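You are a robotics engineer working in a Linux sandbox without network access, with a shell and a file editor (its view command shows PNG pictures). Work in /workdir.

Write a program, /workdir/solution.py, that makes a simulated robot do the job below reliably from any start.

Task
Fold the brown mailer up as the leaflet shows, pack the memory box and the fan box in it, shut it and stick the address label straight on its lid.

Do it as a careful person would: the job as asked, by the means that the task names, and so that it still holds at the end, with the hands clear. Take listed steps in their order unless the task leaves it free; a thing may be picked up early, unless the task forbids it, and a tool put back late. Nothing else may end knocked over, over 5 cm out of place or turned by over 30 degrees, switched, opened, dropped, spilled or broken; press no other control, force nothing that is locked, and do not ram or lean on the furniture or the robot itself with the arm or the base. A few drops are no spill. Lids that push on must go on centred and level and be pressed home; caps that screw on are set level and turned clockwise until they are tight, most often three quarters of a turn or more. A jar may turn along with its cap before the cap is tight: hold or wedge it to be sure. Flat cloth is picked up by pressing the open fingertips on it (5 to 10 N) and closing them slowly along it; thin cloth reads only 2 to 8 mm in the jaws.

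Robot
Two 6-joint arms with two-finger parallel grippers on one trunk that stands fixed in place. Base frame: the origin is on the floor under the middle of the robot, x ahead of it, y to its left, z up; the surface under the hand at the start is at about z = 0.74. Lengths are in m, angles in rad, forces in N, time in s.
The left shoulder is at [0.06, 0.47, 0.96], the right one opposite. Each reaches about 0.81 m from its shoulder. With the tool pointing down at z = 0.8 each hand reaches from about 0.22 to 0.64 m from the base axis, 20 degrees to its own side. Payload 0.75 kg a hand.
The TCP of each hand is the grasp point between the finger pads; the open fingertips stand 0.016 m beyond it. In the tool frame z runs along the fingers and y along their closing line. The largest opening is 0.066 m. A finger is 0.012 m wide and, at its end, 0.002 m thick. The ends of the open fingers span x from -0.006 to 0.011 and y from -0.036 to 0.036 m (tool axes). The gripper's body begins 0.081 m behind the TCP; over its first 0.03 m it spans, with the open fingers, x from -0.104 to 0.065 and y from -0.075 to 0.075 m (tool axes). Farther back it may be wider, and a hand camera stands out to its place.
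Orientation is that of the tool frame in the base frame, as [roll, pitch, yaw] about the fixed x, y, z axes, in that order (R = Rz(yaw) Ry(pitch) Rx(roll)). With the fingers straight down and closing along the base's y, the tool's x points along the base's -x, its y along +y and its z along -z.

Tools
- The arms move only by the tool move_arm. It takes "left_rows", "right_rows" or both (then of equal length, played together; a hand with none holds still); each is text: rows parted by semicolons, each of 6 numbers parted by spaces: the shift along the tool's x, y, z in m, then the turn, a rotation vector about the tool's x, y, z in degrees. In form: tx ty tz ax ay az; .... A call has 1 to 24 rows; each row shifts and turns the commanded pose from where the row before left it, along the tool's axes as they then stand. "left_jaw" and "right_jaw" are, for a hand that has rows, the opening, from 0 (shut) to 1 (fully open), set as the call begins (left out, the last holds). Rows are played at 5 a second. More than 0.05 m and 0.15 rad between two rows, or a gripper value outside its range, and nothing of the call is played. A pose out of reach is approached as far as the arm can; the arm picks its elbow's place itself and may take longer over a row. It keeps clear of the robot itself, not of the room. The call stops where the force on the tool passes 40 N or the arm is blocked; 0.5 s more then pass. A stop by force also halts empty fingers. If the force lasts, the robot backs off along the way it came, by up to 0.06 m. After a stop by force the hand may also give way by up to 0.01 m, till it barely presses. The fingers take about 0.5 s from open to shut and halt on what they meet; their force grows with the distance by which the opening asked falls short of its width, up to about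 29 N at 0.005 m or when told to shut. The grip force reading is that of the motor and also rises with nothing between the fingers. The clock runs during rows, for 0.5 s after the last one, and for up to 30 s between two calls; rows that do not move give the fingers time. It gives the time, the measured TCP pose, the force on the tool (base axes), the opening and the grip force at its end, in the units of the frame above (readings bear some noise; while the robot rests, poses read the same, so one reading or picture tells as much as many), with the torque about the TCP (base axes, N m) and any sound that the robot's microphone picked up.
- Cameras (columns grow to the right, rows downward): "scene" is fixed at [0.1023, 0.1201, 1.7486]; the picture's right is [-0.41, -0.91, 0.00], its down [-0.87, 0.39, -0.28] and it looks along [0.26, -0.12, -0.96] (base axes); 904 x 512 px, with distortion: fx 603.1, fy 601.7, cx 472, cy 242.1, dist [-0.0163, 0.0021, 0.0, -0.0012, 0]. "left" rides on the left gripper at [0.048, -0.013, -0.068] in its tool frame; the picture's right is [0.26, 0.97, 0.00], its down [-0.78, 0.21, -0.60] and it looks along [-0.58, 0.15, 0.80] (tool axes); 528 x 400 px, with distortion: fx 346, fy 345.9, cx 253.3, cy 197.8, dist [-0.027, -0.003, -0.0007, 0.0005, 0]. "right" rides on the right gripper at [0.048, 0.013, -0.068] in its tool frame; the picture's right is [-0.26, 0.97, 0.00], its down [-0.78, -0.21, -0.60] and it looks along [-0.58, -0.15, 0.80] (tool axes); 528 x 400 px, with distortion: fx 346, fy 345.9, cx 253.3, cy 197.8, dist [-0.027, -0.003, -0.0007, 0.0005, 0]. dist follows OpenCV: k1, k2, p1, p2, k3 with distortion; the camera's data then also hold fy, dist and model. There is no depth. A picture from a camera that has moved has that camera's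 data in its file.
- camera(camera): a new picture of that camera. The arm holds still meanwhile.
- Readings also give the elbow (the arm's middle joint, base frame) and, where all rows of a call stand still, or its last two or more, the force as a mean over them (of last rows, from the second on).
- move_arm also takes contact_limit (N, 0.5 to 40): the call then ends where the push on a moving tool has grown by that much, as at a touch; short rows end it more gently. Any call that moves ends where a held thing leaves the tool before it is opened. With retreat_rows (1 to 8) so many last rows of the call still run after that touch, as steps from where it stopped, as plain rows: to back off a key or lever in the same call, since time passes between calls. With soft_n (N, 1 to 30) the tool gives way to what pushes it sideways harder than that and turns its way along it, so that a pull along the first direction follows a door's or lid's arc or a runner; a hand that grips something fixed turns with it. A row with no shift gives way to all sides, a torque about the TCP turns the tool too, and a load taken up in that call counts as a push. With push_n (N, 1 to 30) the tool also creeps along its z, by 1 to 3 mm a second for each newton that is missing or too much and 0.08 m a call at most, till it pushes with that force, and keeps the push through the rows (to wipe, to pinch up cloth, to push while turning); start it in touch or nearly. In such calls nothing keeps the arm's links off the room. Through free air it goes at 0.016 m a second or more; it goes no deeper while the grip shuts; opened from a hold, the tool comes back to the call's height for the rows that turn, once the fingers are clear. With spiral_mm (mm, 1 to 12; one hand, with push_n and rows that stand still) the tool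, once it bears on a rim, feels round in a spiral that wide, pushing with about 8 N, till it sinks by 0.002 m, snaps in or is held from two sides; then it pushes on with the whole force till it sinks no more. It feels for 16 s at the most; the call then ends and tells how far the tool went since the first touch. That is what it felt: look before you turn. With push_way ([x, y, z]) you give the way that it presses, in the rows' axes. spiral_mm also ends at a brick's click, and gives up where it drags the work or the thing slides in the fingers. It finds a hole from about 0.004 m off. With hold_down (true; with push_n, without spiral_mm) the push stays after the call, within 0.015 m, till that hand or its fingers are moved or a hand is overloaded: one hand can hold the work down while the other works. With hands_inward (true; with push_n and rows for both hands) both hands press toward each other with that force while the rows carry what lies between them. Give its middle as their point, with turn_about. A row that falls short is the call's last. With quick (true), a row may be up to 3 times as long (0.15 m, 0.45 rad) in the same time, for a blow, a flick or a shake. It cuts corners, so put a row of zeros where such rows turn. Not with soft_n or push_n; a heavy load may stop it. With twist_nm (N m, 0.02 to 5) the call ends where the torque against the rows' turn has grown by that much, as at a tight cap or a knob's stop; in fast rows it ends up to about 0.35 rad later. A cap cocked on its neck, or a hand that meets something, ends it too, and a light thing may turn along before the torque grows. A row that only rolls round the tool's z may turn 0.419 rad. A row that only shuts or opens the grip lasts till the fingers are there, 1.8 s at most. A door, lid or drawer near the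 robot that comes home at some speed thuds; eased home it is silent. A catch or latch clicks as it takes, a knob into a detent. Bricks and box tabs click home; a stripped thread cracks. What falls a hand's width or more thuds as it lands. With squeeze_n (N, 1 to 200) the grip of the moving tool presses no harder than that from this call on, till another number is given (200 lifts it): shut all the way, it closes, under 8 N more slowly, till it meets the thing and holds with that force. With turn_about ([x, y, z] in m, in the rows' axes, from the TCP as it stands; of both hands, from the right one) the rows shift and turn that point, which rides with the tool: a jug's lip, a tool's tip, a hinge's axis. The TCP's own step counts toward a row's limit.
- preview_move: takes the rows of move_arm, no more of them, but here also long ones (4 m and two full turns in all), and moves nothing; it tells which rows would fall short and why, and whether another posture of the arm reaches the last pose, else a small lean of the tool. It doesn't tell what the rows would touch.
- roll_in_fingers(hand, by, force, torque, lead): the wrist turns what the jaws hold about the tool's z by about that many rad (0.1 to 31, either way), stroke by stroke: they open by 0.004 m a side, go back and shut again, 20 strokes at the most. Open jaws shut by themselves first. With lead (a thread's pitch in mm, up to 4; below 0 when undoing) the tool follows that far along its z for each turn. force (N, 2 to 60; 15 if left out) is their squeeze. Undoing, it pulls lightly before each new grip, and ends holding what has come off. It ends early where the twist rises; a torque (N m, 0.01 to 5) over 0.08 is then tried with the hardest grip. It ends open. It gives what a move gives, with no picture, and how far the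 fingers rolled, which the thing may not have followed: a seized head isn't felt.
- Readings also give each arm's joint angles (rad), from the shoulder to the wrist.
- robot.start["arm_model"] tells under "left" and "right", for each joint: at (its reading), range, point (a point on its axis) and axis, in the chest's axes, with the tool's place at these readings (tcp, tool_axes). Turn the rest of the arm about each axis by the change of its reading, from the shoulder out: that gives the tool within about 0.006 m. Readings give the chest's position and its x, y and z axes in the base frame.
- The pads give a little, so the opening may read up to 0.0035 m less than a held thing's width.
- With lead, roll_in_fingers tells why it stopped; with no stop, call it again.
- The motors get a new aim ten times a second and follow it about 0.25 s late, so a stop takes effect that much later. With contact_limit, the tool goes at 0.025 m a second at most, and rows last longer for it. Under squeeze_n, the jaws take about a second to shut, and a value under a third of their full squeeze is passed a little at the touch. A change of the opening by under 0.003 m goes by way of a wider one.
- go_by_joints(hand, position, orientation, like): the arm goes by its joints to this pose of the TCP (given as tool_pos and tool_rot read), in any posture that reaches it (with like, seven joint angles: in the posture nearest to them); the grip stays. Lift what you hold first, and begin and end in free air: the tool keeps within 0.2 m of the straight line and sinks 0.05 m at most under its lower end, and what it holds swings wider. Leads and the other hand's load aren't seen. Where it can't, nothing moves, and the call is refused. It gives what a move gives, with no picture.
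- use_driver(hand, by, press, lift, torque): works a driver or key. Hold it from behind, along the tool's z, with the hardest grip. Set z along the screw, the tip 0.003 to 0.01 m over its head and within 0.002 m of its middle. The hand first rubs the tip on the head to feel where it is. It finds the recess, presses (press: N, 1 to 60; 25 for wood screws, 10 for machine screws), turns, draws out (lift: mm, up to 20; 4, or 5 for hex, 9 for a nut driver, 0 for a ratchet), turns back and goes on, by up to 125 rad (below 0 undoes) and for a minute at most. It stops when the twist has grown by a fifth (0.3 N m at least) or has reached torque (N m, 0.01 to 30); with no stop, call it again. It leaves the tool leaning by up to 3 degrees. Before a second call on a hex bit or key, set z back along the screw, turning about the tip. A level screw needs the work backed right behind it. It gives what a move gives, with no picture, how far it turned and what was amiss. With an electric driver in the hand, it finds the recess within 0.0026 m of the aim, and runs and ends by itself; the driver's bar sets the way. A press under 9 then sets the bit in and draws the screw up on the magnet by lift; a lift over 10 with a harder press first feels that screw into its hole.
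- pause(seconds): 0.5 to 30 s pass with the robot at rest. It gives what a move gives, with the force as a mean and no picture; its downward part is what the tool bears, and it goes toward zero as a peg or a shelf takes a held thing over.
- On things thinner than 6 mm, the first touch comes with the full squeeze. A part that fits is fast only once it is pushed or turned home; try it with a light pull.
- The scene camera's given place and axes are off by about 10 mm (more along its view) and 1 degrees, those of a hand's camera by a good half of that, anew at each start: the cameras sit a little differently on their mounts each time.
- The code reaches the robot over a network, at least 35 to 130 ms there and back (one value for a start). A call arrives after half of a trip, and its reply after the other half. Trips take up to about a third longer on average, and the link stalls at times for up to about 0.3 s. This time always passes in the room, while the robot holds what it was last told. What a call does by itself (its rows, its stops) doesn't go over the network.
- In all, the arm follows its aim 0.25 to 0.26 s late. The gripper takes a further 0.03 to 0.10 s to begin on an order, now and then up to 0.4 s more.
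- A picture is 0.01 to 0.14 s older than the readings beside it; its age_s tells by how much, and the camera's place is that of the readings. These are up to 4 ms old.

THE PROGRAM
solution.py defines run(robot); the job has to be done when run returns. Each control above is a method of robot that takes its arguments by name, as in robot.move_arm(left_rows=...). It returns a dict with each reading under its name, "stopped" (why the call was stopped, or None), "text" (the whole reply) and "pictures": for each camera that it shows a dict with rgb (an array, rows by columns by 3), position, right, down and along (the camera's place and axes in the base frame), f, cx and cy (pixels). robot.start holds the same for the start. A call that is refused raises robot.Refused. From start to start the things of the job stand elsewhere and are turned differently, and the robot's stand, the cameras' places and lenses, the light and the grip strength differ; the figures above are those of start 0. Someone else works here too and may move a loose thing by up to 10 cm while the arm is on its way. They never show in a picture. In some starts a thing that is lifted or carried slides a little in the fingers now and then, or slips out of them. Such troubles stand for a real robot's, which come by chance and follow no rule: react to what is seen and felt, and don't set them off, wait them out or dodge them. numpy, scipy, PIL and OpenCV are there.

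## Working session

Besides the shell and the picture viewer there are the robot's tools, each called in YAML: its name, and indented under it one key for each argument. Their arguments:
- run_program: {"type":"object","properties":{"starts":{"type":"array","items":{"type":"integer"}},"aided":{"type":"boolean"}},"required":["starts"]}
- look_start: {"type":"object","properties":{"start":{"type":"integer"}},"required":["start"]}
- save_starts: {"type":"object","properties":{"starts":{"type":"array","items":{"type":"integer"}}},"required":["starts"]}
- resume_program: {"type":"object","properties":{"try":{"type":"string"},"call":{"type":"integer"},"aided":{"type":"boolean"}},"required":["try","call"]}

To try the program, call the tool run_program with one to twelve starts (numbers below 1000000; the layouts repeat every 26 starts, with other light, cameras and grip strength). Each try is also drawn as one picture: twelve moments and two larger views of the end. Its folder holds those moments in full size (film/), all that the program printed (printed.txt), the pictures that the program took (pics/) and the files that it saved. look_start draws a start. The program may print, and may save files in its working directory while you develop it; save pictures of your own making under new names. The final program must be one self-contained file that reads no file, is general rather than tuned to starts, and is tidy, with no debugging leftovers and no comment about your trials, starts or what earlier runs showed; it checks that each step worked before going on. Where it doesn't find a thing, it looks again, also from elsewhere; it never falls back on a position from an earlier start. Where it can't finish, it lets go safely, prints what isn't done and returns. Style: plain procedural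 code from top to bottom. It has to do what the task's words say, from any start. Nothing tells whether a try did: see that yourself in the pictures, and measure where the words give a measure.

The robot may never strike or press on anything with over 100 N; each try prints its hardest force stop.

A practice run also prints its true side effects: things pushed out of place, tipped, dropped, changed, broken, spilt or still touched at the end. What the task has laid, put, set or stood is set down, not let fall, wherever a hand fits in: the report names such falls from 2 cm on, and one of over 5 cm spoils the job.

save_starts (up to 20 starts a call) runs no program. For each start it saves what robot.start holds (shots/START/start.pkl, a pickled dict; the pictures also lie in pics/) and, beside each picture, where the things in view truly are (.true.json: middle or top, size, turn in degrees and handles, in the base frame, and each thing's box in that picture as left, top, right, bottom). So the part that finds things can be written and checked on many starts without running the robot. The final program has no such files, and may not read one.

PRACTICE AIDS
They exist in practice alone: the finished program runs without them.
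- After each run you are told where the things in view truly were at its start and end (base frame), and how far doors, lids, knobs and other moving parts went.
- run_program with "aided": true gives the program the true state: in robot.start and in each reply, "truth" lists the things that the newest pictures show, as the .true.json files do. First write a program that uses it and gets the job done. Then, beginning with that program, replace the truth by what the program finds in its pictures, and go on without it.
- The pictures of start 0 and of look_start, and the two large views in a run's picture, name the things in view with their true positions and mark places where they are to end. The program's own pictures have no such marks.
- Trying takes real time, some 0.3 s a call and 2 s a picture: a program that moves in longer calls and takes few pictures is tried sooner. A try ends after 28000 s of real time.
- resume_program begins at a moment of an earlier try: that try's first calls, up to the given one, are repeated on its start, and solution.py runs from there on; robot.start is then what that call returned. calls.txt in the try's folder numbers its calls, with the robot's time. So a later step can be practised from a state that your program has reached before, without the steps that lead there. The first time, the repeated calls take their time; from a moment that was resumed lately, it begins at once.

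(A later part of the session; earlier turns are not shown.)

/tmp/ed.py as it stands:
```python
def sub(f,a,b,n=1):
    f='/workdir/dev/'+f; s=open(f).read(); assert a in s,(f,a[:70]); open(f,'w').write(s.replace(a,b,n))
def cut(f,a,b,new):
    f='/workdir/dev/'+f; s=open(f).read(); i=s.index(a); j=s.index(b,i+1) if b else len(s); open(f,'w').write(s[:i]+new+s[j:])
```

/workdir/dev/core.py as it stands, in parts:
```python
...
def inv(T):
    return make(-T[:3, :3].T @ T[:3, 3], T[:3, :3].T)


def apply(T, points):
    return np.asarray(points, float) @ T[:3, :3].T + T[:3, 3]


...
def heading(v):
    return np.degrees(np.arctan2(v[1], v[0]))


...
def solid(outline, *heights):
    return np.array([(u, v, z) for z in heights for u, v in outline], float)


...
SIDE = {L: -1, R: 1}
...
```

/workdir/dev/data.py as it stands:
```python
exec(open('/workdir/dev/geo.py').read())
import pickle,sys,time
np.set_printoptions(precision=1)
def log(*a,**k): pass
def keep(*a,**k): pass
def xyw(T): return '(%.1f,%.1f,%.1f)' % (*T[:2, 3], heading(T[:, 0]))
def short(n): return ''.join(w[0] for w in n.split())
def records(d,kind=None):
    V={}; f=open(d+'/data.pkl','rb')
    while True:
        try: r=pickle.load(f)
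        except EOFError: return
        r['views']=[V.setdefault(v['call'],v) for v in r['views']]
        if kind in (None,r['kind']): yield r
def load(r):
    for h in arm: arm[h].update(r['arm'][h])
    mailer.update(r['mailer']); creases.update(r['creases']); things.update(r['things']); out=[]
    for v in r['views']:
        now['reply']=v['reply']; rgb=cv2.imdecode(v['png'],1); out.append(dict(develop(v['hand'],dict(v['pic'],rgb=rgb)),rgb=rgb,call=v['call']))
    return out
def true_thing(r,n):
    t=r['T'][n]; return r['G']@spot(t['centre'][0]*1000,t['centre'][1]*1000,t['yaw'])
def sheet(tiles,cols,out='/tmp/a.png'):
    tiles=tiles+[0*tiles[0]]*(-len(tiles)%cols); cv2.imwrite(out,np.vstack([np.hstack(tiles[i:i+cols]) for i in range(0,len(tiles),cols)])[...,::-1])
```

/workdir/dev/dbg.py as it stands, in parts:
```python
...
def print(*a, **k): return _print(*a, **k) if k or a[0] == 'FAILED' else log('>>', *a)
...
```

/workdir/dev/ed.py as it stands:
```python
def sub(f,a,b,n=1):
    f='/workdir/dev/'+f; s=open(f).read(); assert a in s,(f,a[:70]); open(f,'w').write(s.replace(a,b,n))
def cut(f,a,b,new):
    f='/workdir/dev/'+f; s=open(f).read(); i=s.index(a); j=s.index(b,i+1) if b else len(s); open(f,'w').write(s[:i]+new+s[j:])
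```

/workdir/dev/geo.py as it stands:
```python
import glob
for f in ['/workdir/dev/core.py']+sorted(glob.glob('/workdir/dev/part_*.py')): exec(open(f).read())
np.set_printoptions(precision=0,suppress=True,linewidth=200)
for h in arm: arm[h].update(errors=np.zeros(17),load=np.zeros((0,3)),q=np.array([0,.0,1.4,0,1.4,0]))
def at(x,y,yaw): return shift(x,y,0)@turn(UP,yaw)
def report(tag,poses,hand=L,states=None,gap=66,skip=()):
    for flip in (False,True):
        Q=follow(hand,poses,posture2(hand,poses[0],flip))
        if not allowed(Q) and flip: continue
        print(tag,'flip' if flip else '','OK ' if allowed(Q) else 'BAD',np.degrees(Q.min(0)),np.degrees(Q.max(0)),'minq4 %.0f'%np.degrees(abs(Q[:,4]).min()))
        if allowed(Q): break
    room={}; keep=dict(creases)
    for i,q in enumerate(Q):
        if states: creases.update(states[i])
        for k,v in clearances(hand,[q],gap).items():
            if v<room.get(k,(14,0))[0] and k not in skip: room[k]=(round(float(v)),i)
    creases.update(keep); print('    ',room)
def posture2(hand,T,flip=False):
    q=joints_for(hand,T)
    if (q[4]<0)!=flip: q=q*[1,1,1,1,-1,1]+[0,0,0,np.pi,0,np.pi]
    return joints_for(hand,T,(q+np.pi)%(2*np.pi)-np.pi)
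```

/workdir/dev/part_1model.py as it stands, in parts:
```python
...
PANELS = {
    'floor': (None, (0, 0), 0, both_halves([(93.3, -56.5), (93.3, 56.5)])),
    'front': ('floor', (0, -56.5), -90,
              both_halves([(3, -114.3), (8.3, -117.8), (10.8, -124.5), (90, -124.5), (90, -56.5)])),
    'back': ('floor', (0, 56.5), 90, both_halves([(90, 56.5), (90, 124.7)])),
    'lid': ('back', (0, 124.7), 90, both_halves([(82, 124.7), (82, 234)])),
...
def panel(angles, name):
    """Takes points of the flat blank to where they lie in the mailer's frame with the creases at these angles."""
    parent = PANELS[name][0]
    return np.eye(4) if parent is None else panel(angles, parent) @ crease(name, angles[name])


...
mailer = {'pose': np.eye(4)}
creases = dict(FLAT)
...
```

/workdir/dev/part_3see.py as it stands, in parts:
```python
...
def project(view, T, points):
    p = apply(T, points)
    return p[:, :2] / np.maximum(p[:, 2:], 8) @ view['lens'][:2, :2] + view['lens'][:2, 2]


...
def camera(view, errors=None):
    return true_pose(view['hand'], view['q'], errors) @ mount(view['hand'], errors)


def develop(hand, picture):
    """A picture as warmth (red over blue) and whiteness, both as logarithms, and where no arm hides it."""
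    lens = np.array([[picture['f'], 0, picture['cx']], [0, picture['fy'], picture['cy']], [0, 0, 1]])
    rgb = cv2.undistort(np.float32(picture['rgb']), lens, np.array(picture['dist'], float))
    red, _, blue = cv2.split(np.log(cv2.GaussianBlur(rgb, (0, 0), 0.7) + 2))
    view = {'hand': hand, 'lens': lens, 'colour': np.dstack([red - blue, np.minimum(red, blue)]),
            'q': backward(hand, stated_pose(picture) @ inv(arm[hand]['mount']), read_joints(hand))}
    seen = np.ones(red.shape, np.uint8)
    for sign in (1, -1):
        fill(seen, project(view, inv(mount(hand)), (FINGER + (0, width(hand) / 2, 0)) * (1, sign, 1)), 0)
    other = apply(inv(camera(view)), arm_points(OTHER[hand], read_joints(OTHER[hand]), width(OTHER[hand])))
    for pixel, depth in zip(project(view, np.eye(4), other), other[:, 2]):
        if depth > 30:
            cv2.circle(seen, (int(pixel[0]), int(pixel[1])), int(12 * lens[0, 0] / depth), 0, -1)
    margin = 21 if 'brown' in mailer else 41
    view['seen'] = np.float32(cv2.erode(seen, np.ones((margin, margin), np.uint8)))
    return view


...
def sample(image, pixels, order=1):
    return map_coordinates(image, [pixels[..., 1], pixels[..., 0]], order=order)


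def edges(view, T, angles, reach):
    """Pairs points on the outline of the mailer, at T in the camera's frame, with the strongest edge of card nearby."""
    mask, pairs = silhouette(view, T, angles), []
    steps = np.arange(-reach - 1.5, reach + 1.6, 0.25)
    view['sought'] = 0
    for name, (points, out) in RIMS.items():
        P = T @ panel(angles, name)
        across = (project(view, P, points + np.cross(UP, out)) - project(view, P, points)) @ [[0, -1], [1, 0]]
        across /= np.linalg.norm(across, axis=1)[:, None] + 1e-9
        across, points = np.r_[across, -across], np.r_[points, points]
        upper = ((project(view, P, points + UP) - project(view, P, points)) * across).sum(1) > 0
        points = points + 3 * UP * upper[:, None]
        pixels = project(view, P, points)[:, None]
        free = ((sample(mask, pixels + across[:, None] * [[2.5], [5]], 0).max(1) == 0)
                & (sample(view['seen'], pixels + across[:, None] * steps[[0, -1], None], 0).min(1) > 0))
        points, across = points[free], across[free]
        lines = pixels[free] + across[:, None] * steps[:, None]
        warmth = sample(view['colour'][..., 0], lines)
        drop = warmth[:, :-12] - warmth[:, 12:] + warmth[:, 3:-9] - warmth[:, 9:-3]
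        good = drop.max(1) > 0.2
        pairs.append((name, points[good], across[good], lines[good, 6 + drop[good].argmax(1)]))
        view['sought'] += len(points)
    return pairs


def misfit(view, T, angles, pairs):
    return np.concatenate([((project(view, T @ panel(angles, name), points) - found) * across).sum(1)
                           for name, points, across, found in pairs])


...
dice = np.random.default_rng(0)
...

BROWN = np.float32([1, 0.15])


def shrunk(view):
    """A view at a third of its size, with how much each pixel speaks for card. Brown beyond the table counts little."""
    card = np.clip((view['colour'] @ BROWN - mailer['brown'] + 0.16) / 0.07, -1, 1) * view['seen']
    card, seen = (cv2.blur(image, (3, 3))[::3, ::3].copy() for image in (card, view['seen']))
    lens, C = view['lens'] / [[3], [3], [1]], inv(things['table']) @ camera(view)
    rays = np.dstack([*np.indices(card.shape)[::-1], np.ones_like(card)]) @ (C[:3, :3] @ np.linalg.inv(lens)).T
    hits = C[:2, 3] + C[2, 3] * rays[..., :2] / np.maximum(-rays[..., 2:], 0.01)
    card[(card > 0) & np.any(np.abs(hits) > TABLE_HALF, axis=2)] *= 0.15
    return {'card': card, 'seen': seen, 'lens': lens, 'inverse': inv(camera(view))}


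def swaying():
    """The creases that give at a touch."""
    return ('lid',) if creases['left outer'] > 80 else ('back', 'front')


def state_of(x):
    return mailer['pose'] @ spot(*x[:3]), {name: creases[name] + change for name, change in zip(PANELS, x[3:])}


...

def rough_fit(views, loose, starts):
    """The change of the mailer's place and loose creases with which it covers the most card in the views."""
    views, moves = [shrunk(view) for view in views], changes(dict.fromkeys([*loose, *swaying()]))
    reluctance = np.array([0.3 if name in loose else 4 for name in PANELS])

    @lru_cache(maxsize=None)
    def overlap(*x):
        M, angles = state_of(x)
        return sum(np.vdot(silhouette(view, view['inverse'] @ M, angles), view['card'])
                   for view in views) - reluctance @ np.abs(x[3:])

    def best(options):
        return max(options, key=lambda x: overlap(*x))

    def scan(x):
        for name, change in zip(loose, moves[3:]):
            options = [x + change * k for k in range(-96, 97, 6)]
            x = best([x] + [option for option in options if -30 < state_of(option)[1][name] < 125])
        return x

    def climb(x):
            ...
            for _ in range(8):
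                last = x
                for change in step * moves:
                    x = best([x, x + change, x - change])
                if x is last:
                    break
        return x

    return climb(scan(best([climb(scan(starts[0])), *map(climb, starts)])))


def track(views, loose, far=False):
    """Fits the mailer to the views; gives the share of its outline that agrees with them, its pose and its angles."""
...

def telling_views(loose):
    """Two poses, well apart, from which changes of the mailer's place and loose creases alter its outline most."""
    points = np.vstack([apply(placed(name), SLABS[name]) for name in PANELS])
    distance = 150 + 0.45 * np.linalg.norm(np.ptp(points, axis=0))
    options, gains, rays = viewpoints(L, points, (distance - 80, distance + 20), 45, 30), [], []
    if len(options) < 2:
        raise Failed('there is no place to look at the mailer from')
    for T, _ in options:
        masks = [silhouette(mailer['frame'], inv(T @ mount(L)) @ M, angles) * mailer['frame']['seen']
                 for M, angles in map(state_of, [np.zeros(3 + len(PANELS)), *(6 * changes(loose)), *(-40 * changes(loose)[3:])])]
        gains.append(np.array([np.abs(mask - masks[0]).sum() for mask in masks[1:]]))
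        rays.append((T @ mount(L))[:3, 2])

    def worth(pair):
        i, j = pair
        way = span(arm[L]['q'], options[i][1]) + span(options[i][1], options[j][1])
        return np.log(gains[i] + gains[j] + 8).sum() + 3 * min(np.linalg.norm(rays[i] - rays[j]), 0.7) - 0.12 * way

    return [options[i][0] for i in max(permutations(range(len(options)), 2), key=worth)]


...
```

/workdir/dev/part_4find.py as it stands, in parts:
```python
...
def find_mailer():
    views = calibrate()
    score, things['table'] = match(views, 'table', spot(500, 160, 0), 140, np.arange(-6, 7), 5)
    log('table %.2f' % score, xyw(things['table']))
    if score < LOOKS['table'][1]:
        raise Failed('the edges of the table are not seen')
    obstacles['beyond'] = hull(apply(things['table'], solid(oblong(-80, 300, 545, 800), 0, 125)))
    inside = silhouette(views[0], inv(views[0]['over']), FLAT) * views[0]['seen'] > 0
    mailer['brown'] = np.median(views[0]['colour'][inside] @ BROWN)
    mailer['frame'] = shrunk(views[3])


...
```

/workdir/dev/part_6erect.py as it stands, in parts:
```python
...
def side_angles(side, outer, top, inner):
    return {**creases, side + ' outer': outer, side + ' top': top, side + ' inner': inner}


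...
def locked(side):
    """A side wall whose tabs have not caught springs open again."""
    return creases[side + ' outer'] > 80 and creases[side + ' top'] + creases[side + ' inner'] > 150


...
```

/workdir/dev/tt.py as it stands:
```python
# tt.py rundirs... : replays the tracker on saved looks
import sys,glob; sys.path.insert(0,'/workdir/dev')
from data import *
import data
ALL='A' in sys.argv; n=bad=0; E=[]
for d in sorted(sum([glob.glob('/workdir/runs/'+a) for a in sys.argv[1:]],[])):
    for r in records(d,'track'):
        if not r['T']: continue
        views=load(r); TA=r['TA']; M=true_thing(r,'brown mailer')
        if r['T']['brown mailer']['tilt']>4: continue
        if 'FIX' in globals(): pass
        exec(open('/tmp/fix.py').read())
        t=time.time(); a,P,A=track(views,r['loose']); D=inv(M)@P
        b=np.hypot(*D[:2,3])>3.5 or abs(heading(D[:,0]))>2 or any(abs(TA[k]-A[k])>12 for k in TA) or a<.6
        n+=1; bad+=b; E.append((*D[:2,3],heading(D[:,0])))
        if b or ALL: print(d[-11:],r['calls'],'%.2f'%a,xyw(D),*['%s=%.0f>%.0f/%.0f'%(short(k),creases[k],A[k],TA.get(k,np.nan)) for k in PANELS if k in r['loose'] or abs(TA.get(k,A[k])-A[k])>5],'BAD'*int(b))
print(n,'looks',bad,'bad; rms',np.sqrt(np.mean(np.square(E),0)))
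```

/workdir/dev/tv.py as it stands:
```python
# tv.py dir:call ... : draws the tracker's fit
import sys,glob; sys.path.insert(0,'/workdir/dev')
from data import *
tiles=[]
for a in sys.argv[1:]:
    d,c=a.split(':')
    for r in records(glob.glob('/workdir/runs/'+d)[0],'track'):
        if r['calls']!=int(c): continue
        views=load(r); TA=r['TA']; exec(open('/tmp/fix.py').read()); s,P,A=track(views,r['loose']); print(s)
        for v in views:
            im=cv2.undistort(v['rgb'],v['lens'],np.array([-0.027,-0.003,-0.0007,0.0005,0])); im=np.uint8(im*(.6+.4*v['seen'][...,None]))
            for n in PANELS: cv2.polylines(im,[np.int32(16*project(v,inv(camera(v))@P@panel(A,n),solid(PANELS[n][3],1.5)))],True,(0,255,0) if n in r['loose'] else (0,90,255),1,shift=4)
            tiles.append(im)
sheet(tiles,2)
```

View /tmp/a.png

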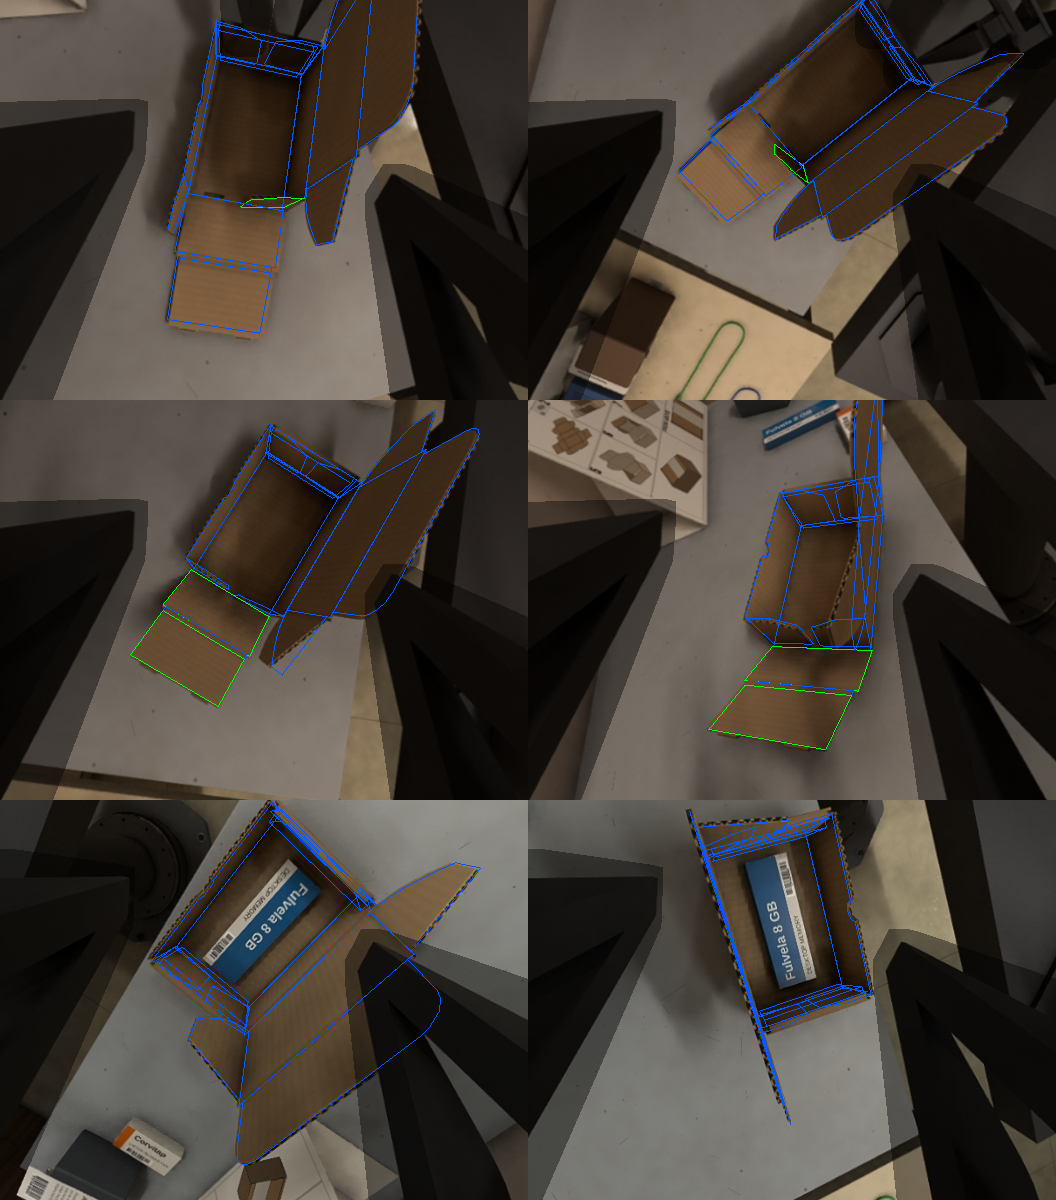

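```bash
cd /workdir; cat > /tmp/fix.py <<'E'
for s_ in SIDE:
    if locked(s_): creases.update({**side_angles(s_,90,85,95),s_+' front ear':90,s_+' back ear':90,'front':86,'back':float(np.clip(creases['back'],85,91))})
if creases['right outer']>30 and creases['right wing']<5: creases['right wing']=15
if creases['lid']>70: creases.update({'back':91,'lid':92,'left wing':90,'right wing':90})
E
sed -i "s/a,P,A=track(views,r\['loose'\])/a,P,A=track(views,r['loose'],len(views)>2)/; s/or any(abs(TA\[k\]-A\[k\])>12 for k in TA)/or any(abs(TA[k]-A[k])>12 for k in TA if not ('top' in k or 'inner' in k) or not locked(k.split()[0]))/" dev/tt.py; sed -i "s/s,P,A=track(views,r\['loose'\])/s,P,A=track(views,r['loose'],len(views)>2)/" dev/tv.py; sed -i 's/or a<.6$/or a<.72/' dev/tt.py; time python3 dev/tt.py '065*' | cut -c1-170
```

```text
065_start52 212 0.66 (-1.1,1.0,0.6) b=88>91/90 li=28>28/nan BAD
065_start52 357 0.62 (-3.8,-0.6,0.4) lt=85>85/95 li=95>95/85 rbe=87>80/85 BAD
065_start52 430 0.55 (-4.0,1.7,-1.0) lt=85>85/95 li=95>95/85 rw=95>85/nan BAD
065_start52 442 0.70 (-3.2,-0.2,-0.9) lt=85>85/95 li=95>95/85 rw=95>73/nan BAD
065_start52 466 0.65 (-3.0,-1.1,-0.1) lt=85>85/95 li=95>95/84 rw=95>94/nan BAD
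065_start52 619 0.70 (4.8,1.9,0.3) lt=85>85/93 lw=95>72/nan rt=85>85/95 ri=95>95/85 BAD
065_start52 632 0.76 (-0.3,3.8,-0.1) lt=85>85/93 lw=95>99/nan rt=85>85/95 ri=95>95/85 BAD
065_start52 639 0.57 (0.4,3.2,0.1) l=0>-2/-1 lt=85>85/93 lw=95>97/nan rt=85>85/95 ri=95>95/85 BAD
065_start52 655 0.48 (6.9,3.3,0.4) t=58>24/58 lt=85>85/93 rt=85>85/95 ri=95>95/85 BAD
065_start52 672 0.65 (8.9,3.9,-0.1) l=2>1/-4 lt=85>85/93 rt=85>85/95 ri=95>95/84 BAD
065_start52 678 0.70 (0.0,4.0,-0.1) l=2>-7/-4 lt=85>85/93 rt=85>85/95 ri=95>95/84 BAD
065_start52 707 0.17 (-22.1,14.3,-7.6) l=0>32/7 t=57>67/73 rt=85>85/95 ri=95>95/84 BAD
065_start52 722 0.75 (0.7,4.3,-0.4) l=7>9/4 t=73>73/58 lt=85>85/92 li=95>95/87 rt=85>85/95 ri=95>95/85 BAD
065_start52 731 0.74 (1.0,2.2,-0.4) t=73>73/58 rt=85>85/95 ri=95>95/84 BAD
065_start52 759 0.80 (0.4,2.4,-0.0) l=92>78/91 t=90>90/88 lt=85>85/92 rt=85>85/95 ri=95>95/84 rw=90>90/97 BAD
065_start52 772 0.67 (0.5,2.1,0.5) lt=85>85/92 li=95>95/87 rt=85>85/95 ri=95>95/84 rw=90>90/97 BAD
065_start52 867 0.66 (0.3,0.6,0.5) l=92>82/92 lt=85>85/92 li=95>95/87 rt=85>85/95 rw=90>90/97 BAD
065_start55 326 0.68 (-1.6,-1.3,-0.2) lt=85>85/95 li=95>95/85 rbe=87>84/86 BAD
065_start55 357 0.82 (0.9,-0.5,-0.3) lt=85>85/92 ro=42>43/44 ri=0>4/1 rw=15>15/-1 BAD
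065_start55 364 0.80 (0.5,-0.9,-0.2) l=2>-1/-1 lt=85>85/92 li=95>95/88 ro=42>43/44 ri=0>4/1 rw=15>15/-1 BAD
065_start55 385 0.55 (-0.2,-1.0,-0.2) b=86>81/86 l=0>7/-0 lt=85>85/95 li=95>95/85 ro=90>97/nan ri=95>95/nan rw=15>15/-1 BAD
065_start55 661 0.47 (2.3,0.7,1.7) l=-0>4/-2 lt=85>85/94 lw=95>89/nan rt=85>85/95 ri=95>95/85 BAD
065_start55 738 0.86 (-0.0,-0.1,179.6) l=92>93/89 lt=85>85/93 li=95>95/86 rt=85>85/95 ri=95>95/84 BAD
065_start73 218 0.68 (-0.1,-0.1,-0.5) b=88>86/85 li=27>28/nan rbe=-18>-18/-8 BAD
065_start73 237 0.68 (0.7,-0.1,-0.4) lbe=87>90/nan rbe=-18>-18/-8 BAD
065_start73 631 0.67 (0.5,5.4,0.2) l=92>99/95 t=90>90/84 lt=85>85/93 rt=85>85/95 ri=95>95/85 BAD
065_start73 737 0.70 (0.4,1.2,-0.0) l=92>92/94 lt=85>85/93 rt=85>85/95 ri=95>95/85 BAD
065_start73 743 0.23 (-128.6,4.2,177.4) l=92>92/94 lt=85>85/93 li=95>95/87 rt=85>85/95 ri=95>95/85 BAD
065_start76 338 0.71 (-1.4,-1.1,0.6) lt=85>85/95 li=95>95/85 rbe=87>104/81 BAD
065_start76 368 0.82 (-0.2,-0.3,-0.0) ro=42>43/44 ri=0>4/1 rw=15>15/-1 BAD
065_start76 389 0.64 (0.2,-1.6,0.5) lt=85>85/95 li=95>95/86 ro=90>89/nan ri=95>95/98 BAD
178 looks 31 bad; rms [ 9.9  1.7 18.9]
real	2m20.048s
user	3m32.914s
sys	0m0.272s
```

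```bash
cd /workdir; sed -i "s/90,85,95/90,93,87/; /right wing'\]=15/d" /tmp/fix.py; sed -i 's/sheet(tiles,2)/sheet(tiles,4 if len(tiles)>4 else 2)/' dev/tv.py; python3 dev/tv.py 065_start52:430 065_start52:655 065_start52:672 065_start55:661 065_start73:631 065_start76:338
```

```text
0.4927536231884058
0.478494623655914
0.6518847006651884
0.4860050890585242
0.6626262626262627
0.7055306427503737
```

View /tmp/a.png

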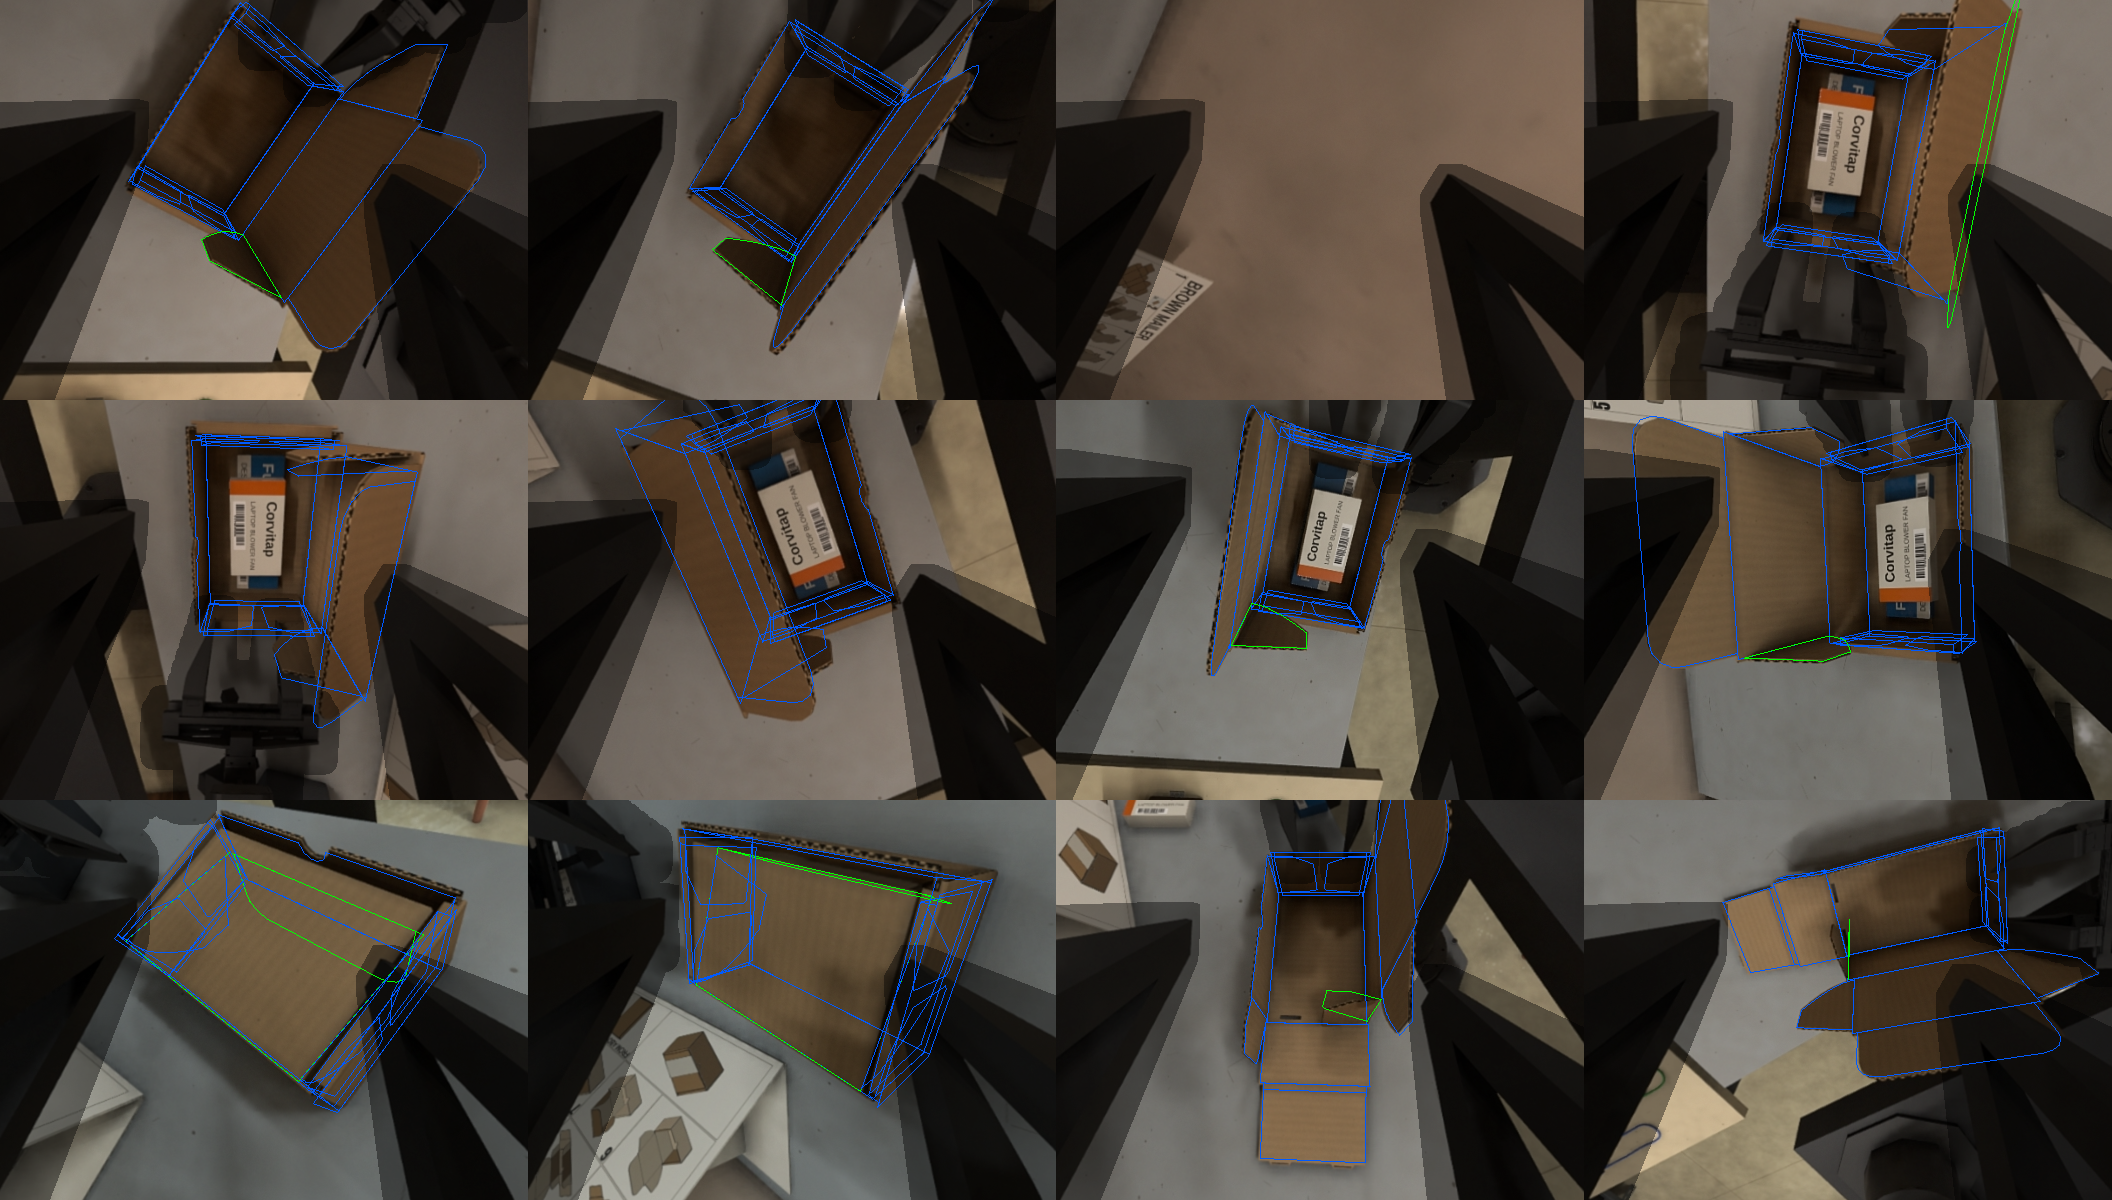

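```bash
cd /workdir; cat > /tmp/q.py <<'E'
import sys,glob; sys.path.insert(0,'/workdir/dev')
from data import *
tiles=[]
for d,c,i,s in (('52',672,0,-1),('52',430,0,1),('55',661,1,-1),('73',631,0,-1),('73',631,1,-1),('76',338,1,-1)):
    for r in records('/workdir/runs/065_start'+d,'track'):
        if r['calls']!=c: continue
        v=load(r)[i]; exec(open('/tmp/fix.py').read()); A={**creases,**r['TA']}; P=true_thing(r,'brown mailer')
        im=cv2.undistort(v['rgb'],v['lens'],np.array([-0.027,-0.003,-0.0007,0.0005,0])); T=inv(camera(v))@P
        c0=project(v,T,[(s*90,0,60)])[0]; k=3; im=cv2.warpAffine(im,np.array([[k,0,270-k*c0[0]],[0,k,270-k*c0[1]]]),(540,540),flags=cv2.INTER_CUBIC); im=np.uint8(np.clip(im*1.7,0,255))
        n=(L if s<0 else R)+' top'
        cv2.polylines(im,[np.int32(16*(k*(project(v,T@panel(A,n),solid(PANELS[n][3],0))-c0)+270))],True,(0,255,0),1,shift=4); tiles.append(im)
        if d=='76':
          for k_,t in r['T'].items():
            if 'left' in k_: print(k_,apply(inv(P)@r['G'],np.array(t['pivot'])*1000-[0,0,740]),t['now'])
sheet(tiles,3)
E
python3 /tmp/q.py
```

```text
brown mailer left front ear [-90.4 -59.2  36. ] 89.5
brown mailer left outer wall [-93.8  -0.1   1. ] 89.6
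brown mailer left wall top [-96.   0.  69.] 95.0
brown mailer left back ear [-90.8  59.3  36. ] 89.5
brown mailer left inner wall [-88.4  -0.1  69. ] 85.3
brown mailer left lid wing [-85.5  64.7 123. ] 1.0
```

View /tmp/a.png

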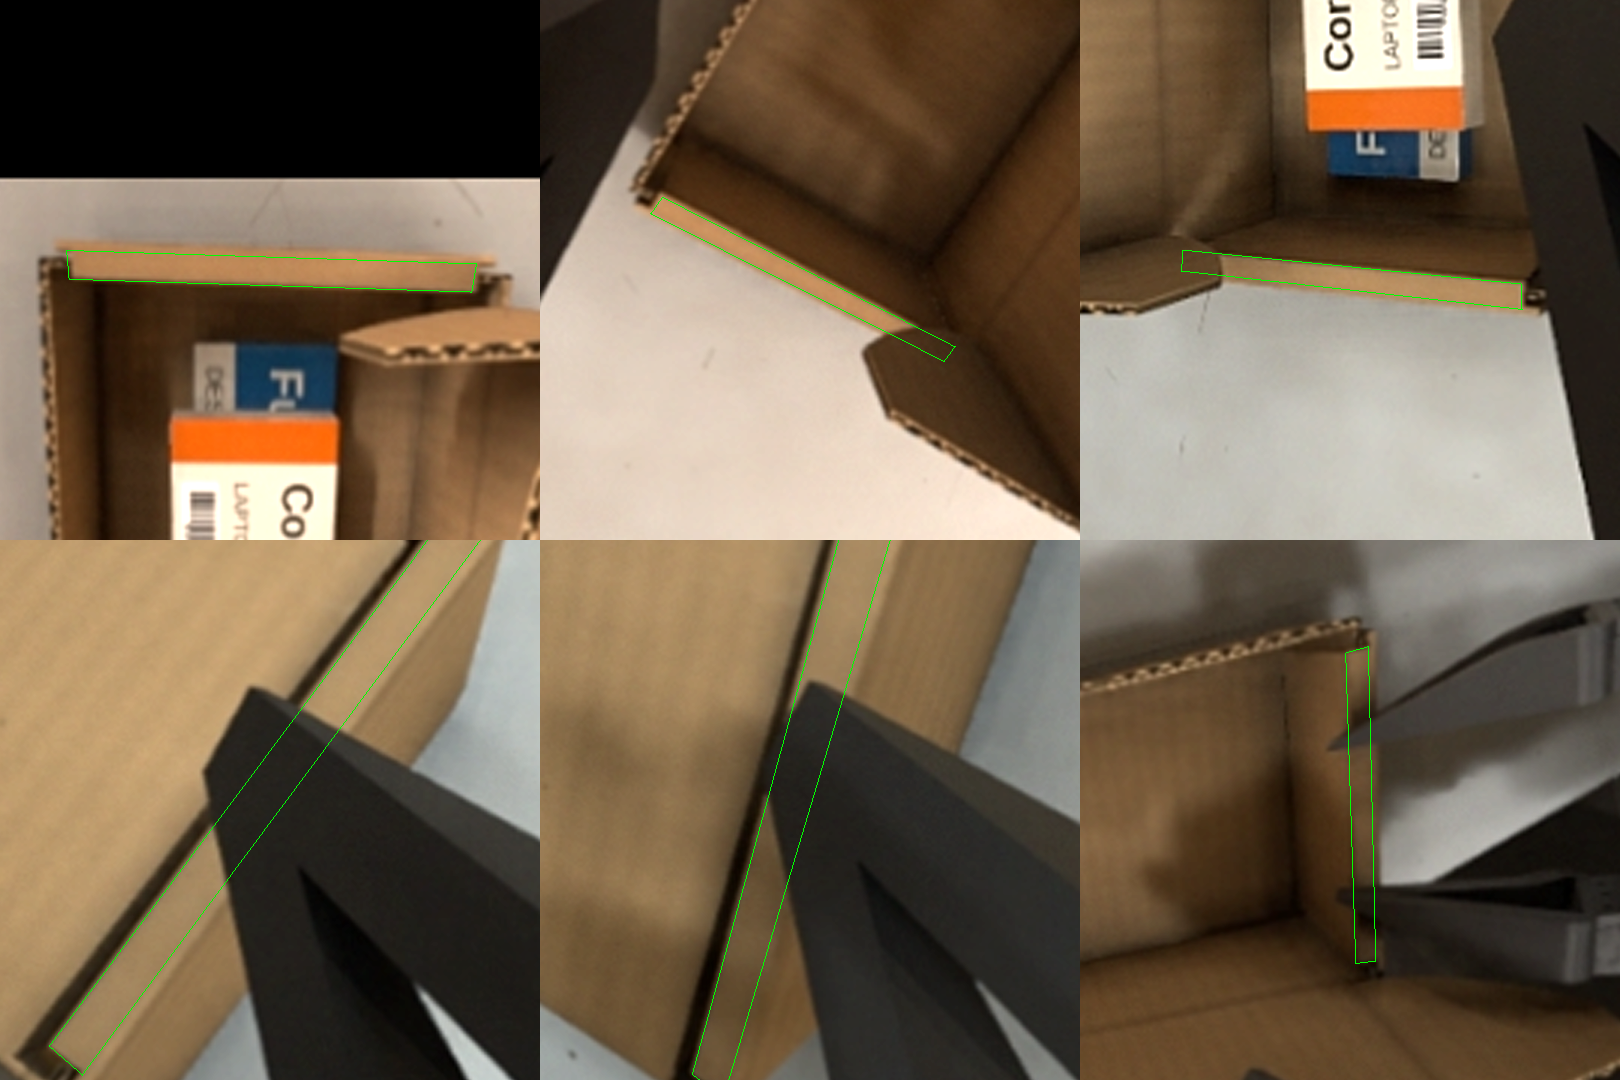

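```bash
cd /workdir/dev; python3 - <<'E'
from ed import *
sub('part_3see.py',"        warmth = sample(view['colour'][..., 0], lines)\n","        warmth = np.minimum(sample(view['brown'], lines), mailer.get('brown', np.inf))\n")
sub('part_3see.py',"    seen = np.ones(red.shape, np.uint8)\n","    view['brown'] = view['colour'] @ np.float32([1, 0.15])\n    seen = np.ones(red.shape, np.uint8)\n")
sub('part_3see.py',"BROWN = np.float32([1, 0.15])\n\n\n","")
sub('part_3see.py',"view['colour'] @ BROWN","view['brown']")
sub('part_4find.py',"views[0]['colour'][inside] @ BROWN","views[0]['brown'][inside]")
E
cat > tt.py <<'E'
# tt.py rundirs... [A] : replays the tracker on saved looks
import sys,glob,os; sys.path.insert(0,'/workdir/dev')
os.environ['OMP_NUM_THREADS']=os.environ['OPENBLAS_NUM_THREADS']='1'
from data import *
from multiprocessing import Pool
cv2.setNumThreads(1)
ALL='A' in sys.argv
def one(d):
    out=[]
    for r in records(d,'track'):
        if not r['T'] or r['T']['brown mailer']['tilt']>4 or len(r['views'])>2 and 'FAR' not in sys.argv: continue
        views=load(r); M=true_thing(r,'brown mailer')
        exec(open('/tmp/fix.py').read())
        TA={k:v for k,v in r['TA'].items() if not ('top' in k or 'inner' in k) or not locked(k.split()[0])}
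        a,P,A=track(views,r['loose'],len(views)>2); D=inv(M)@P
        b=np.hypot(*D[:2,3])>3 or abs(heading(D[:,0]))>2 or any(abs(TA[k]-A[k])>12 for k in TA if k in r['loose']) or a<.72
        out.append(((*D[:2,3],heading(D[:,0]),a),b,' '.join([d[-11:],str(r['calls']),'%.2f'%a,xyw(D),*['%s=%.0f>%.0f/%.0f'%(short(k),creases[k],A[k],TA.get(k,np.nan)) for k in PANELS if k in r['loose'] or abs(TA.get(k,A[k])-A[k])>5]])))
    return out
res=sum(Pool(2).map(one,sorted(sum([glob.glob('/workdir/runs/'+a) for a in sys.argv[1:]],[])),1),[])
for e,b,t in res:
    if b or ALL: print(t)
E=np.array([e for e,*_ in res]); np.set_printoptions(precision=2)
print(len(res),'looks',sum(b for _,b,_ in res),'bad; mean abs',np.minimum(np.abs(E),8).mean(0))
E
cd ..; time python3 dev/tt.py '065*' | cut -c1-170
```

```text
065_start52 357 0.66 (-3.7,-0.4,0.3) rbe=87>79/85
065_start52 655 0.68 (-0.6,0.4,0.3) t=58>32/58
065_start52 707 0.16 (-21.9,13.9,-7.5) l=0>31/7 t=57>64/73
065_start52 867 0.66 (0.0,0.6,0.4) l=92>83/92 rw=90>90/97
065_start55 326 0.71 (-1.4,-1.3,-0.2) rbe=87>85/86
065_start73 364 0.78 (-3.2,0.0,-0.2) rbe=87>85/85
065_start73 423 0.35 (2.9,6.8,-4.8) l=-8>-2/-8 ro=90>91/nan ri=87>87/nan rw=0>0/18
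065_start76 338 0.71 (-1.8,-1.0,0.5) rbe=87>83/81
155 looks 8 bad; mean abs [0.57 0.67 0.34 0.84]
real	0m38.937s
user	1m12.800s
sys	0m0.240s
```

```bash
cd /workdir; python3 dev/tv.py 065_start52:357 065_start73:423 065_start52:707 065_start52:867; grep -n 'look' runs/065_start73/log.txt | sed -n '17,24p' | cut -c1-150; grep -n 'tipped' runs/065_start*/log.txt | cut -c1-170
```

```text
0.6616541353383458
0.35283363802559414
0.160075329566855
0.6570397111913358
71:#371 look 0.82 2.9s moved (-3.6,-0.5,0.3) err (-2.4,-0.6,0.0)t1 l=2/1 rbe=88/85 
73:#382 look 0.90 0.5s moved (2.3,0.2,-0.1) err (0.3,-1.3,-0.1)t0 rfe=90/86 
76:#402 look 0.83 0.6s moved (2.2,0.4,0.4) err (0.6,-0.9,0.4)t0 l=-8/-8 ro=38/39 ri=4/1 rw=-0/18 BAD
84:#423 look 0.67 0.5s moved (-1.8,-1.7,0.7) err (0.4,-1.9,-0.3)t0 ro=90 ri=90 rw=0/18 BAD
89:#446 look 0.80 0.5s moved (-0.3,-2.8,0.0) err (-0.3,-2.8,0.0)t0 l=-5/-9 rw=95 
91:#463 look 0.89 0.5s moved (-7.5,-0.5,0.3) err (0.5,0.1,0.4)t0 
97:#491 look 0.84 0.5s moved (-2.3,-6.8,2.4) err (0.4,0.6,0.8)t0 
99:#511 look 0.78 0.5s moved (-1.2,-8.9,1.7) err (0.5,0.9,0.5)t0 
runs/065_start52/log.txt:76:  #377 tipped l(143,-12,207)e(-3,-4,12)F(-7,-2,21)w11.7 M(111,9,44)t83 l=-16 rfe=87
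runs/065_start55/log.txt:64:  #346 tipped l(149,-6,195)e(3,2,-1)F(-1,5,4)w9.2 M(110,6,70)t89 rfe=88
runs/065_start73/log.txt:75:  #390 tipped l(145,-12,205)e(-1,-4,9)F(-5,-1,18)w11.2 M(111,6,47)t84 l=-20 rfe=87
runs/065_start76/log.txt:73:  #357 tipped l(147,-9,195)e(1,-1,-0)F(-1,6,4)w8.5 M(106,4,129)t91 lo=90 rfe=88 rbe=89 ro=83
```

View /tmp/a.png

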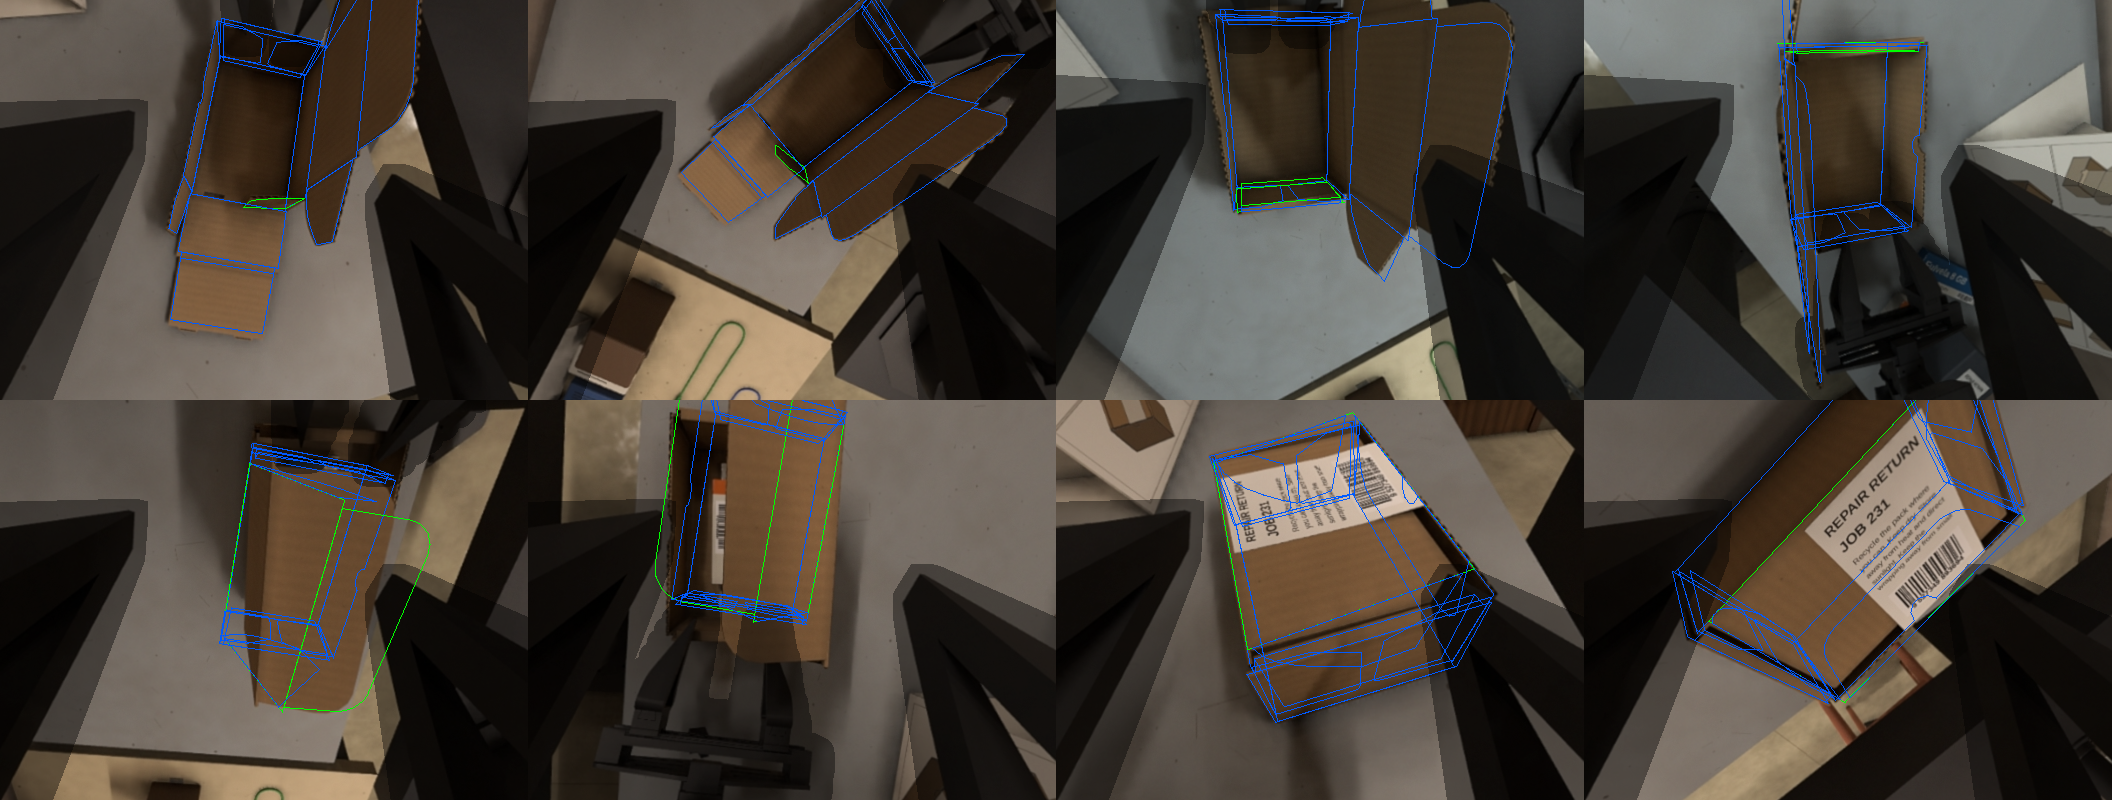

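```bash
cd /workdir/dev; python3 - <<'E'
from ed import *
sub('part_3see.py',"def rough_fit(views, loose, starts):\n    \"\"\"The change of the mailer's place and loose creases with which it covers the most card in the views.\"\"\"","def rough_fits(views, loose, far):\n    \"\"\"Changes of the mailer's place and loose creases with which it covers much card in the views.\"\"\"")
cut('part_3see.py',"    return climb(scan(best([climb(scan(starts[0]))","def telling_views",'''    still = np.zeros(3 + len(PANELS))
    others = [climb(np.r_[dice.uniform(-90, 90, 2), yaw, still[3:]]) for yaw in (*range(-180, 180, 30), -10, 10) if far]
    others.sort(key=lambda x: abs(x[2]) - overlap(*x))
    return [still, scan(still), *[climb(scan(x)) for x in (climb(scan(still)), climb(still), *others[:3])]]


def fine_fit(views, loose, first):
    """Fits the mailer's outline to the edges nearby; gives the share of it that agrees, the pose and the angles."""
    spread = np.r_[300, 300, 300, [8 if name in loose else 2 if name in (*swaying(), 'back') else 0.4 for name in PANELS]]
    x, inverses = first, [inv(camera(view)) for view in views]

    def misses(x):
        M, angles = state_of(x)
        return np.concatenate([misfit(view, C @ M, angles, found) for view, C, found in zip(views, inverses, pairs)])

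    def residuals(x):
        miss = misses(x)
        return np.r_[miss / (1 + (6 * miss / reach) ** 2) ** 0.25, (x - first) / spread]

    for reach in (9, 7, 5, 3, 2):
        M, angles = state_of(x)
        pairs = [edges(view, C @ M, angles, reach) for view, C in zip(views, inverses)]
        x = least_squares(residuals, x, max_nfev=5).x
    return np.sum(np.abs(misses(x)) < 1.5) / (30 + sum(view['sought'] for view in views)), x


def track(views, loose, far=False):
    fits = [fine_fit(views, loose, np.array(x)) for x in dict.fromkeys(map(tuple, rough_fits(views, loose, far)))]
    agreement, x = max(fits, key=lambda fit: fit[0] - 0.001 * abs(fit[1][2]))
    return agreement, *state_of(x)


''')
E
cd ..; time python3 dev/tt.py '065*' FAR | cut -c1-170
```

```text
065_start52 357 0.67 (-3.7,-0.4,0.3) rbe=87>79/85
065_start52 707 0.38 (18.2,18.1,0.2) l=0>22/7 t=57>48/73
065_start55 326 0.71 (-1.4,-1.3,-0.2) rbe=87>85/86
065_start55 839 0.80 (0.3,1.3,-0.3) l=92>124/93 t=94>94/86
065_start73 364 0.78 (-3.2,0.0,-0.2) rbe=87>85/85
065_start73 423 0.71 (-0.0,-0.1,-0.3) ro=90>90/nan ri=87>87/nan rw=0>0/18
065_start76 338 0.71 (-1.8,-0.9,0.5) rbe=87>82/81
178 looks 7 bad; mean abs [0.55 0.65 0.27 0.85]
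real	2m41.904s
user	4m59.516s
sys	0m0.269s
```

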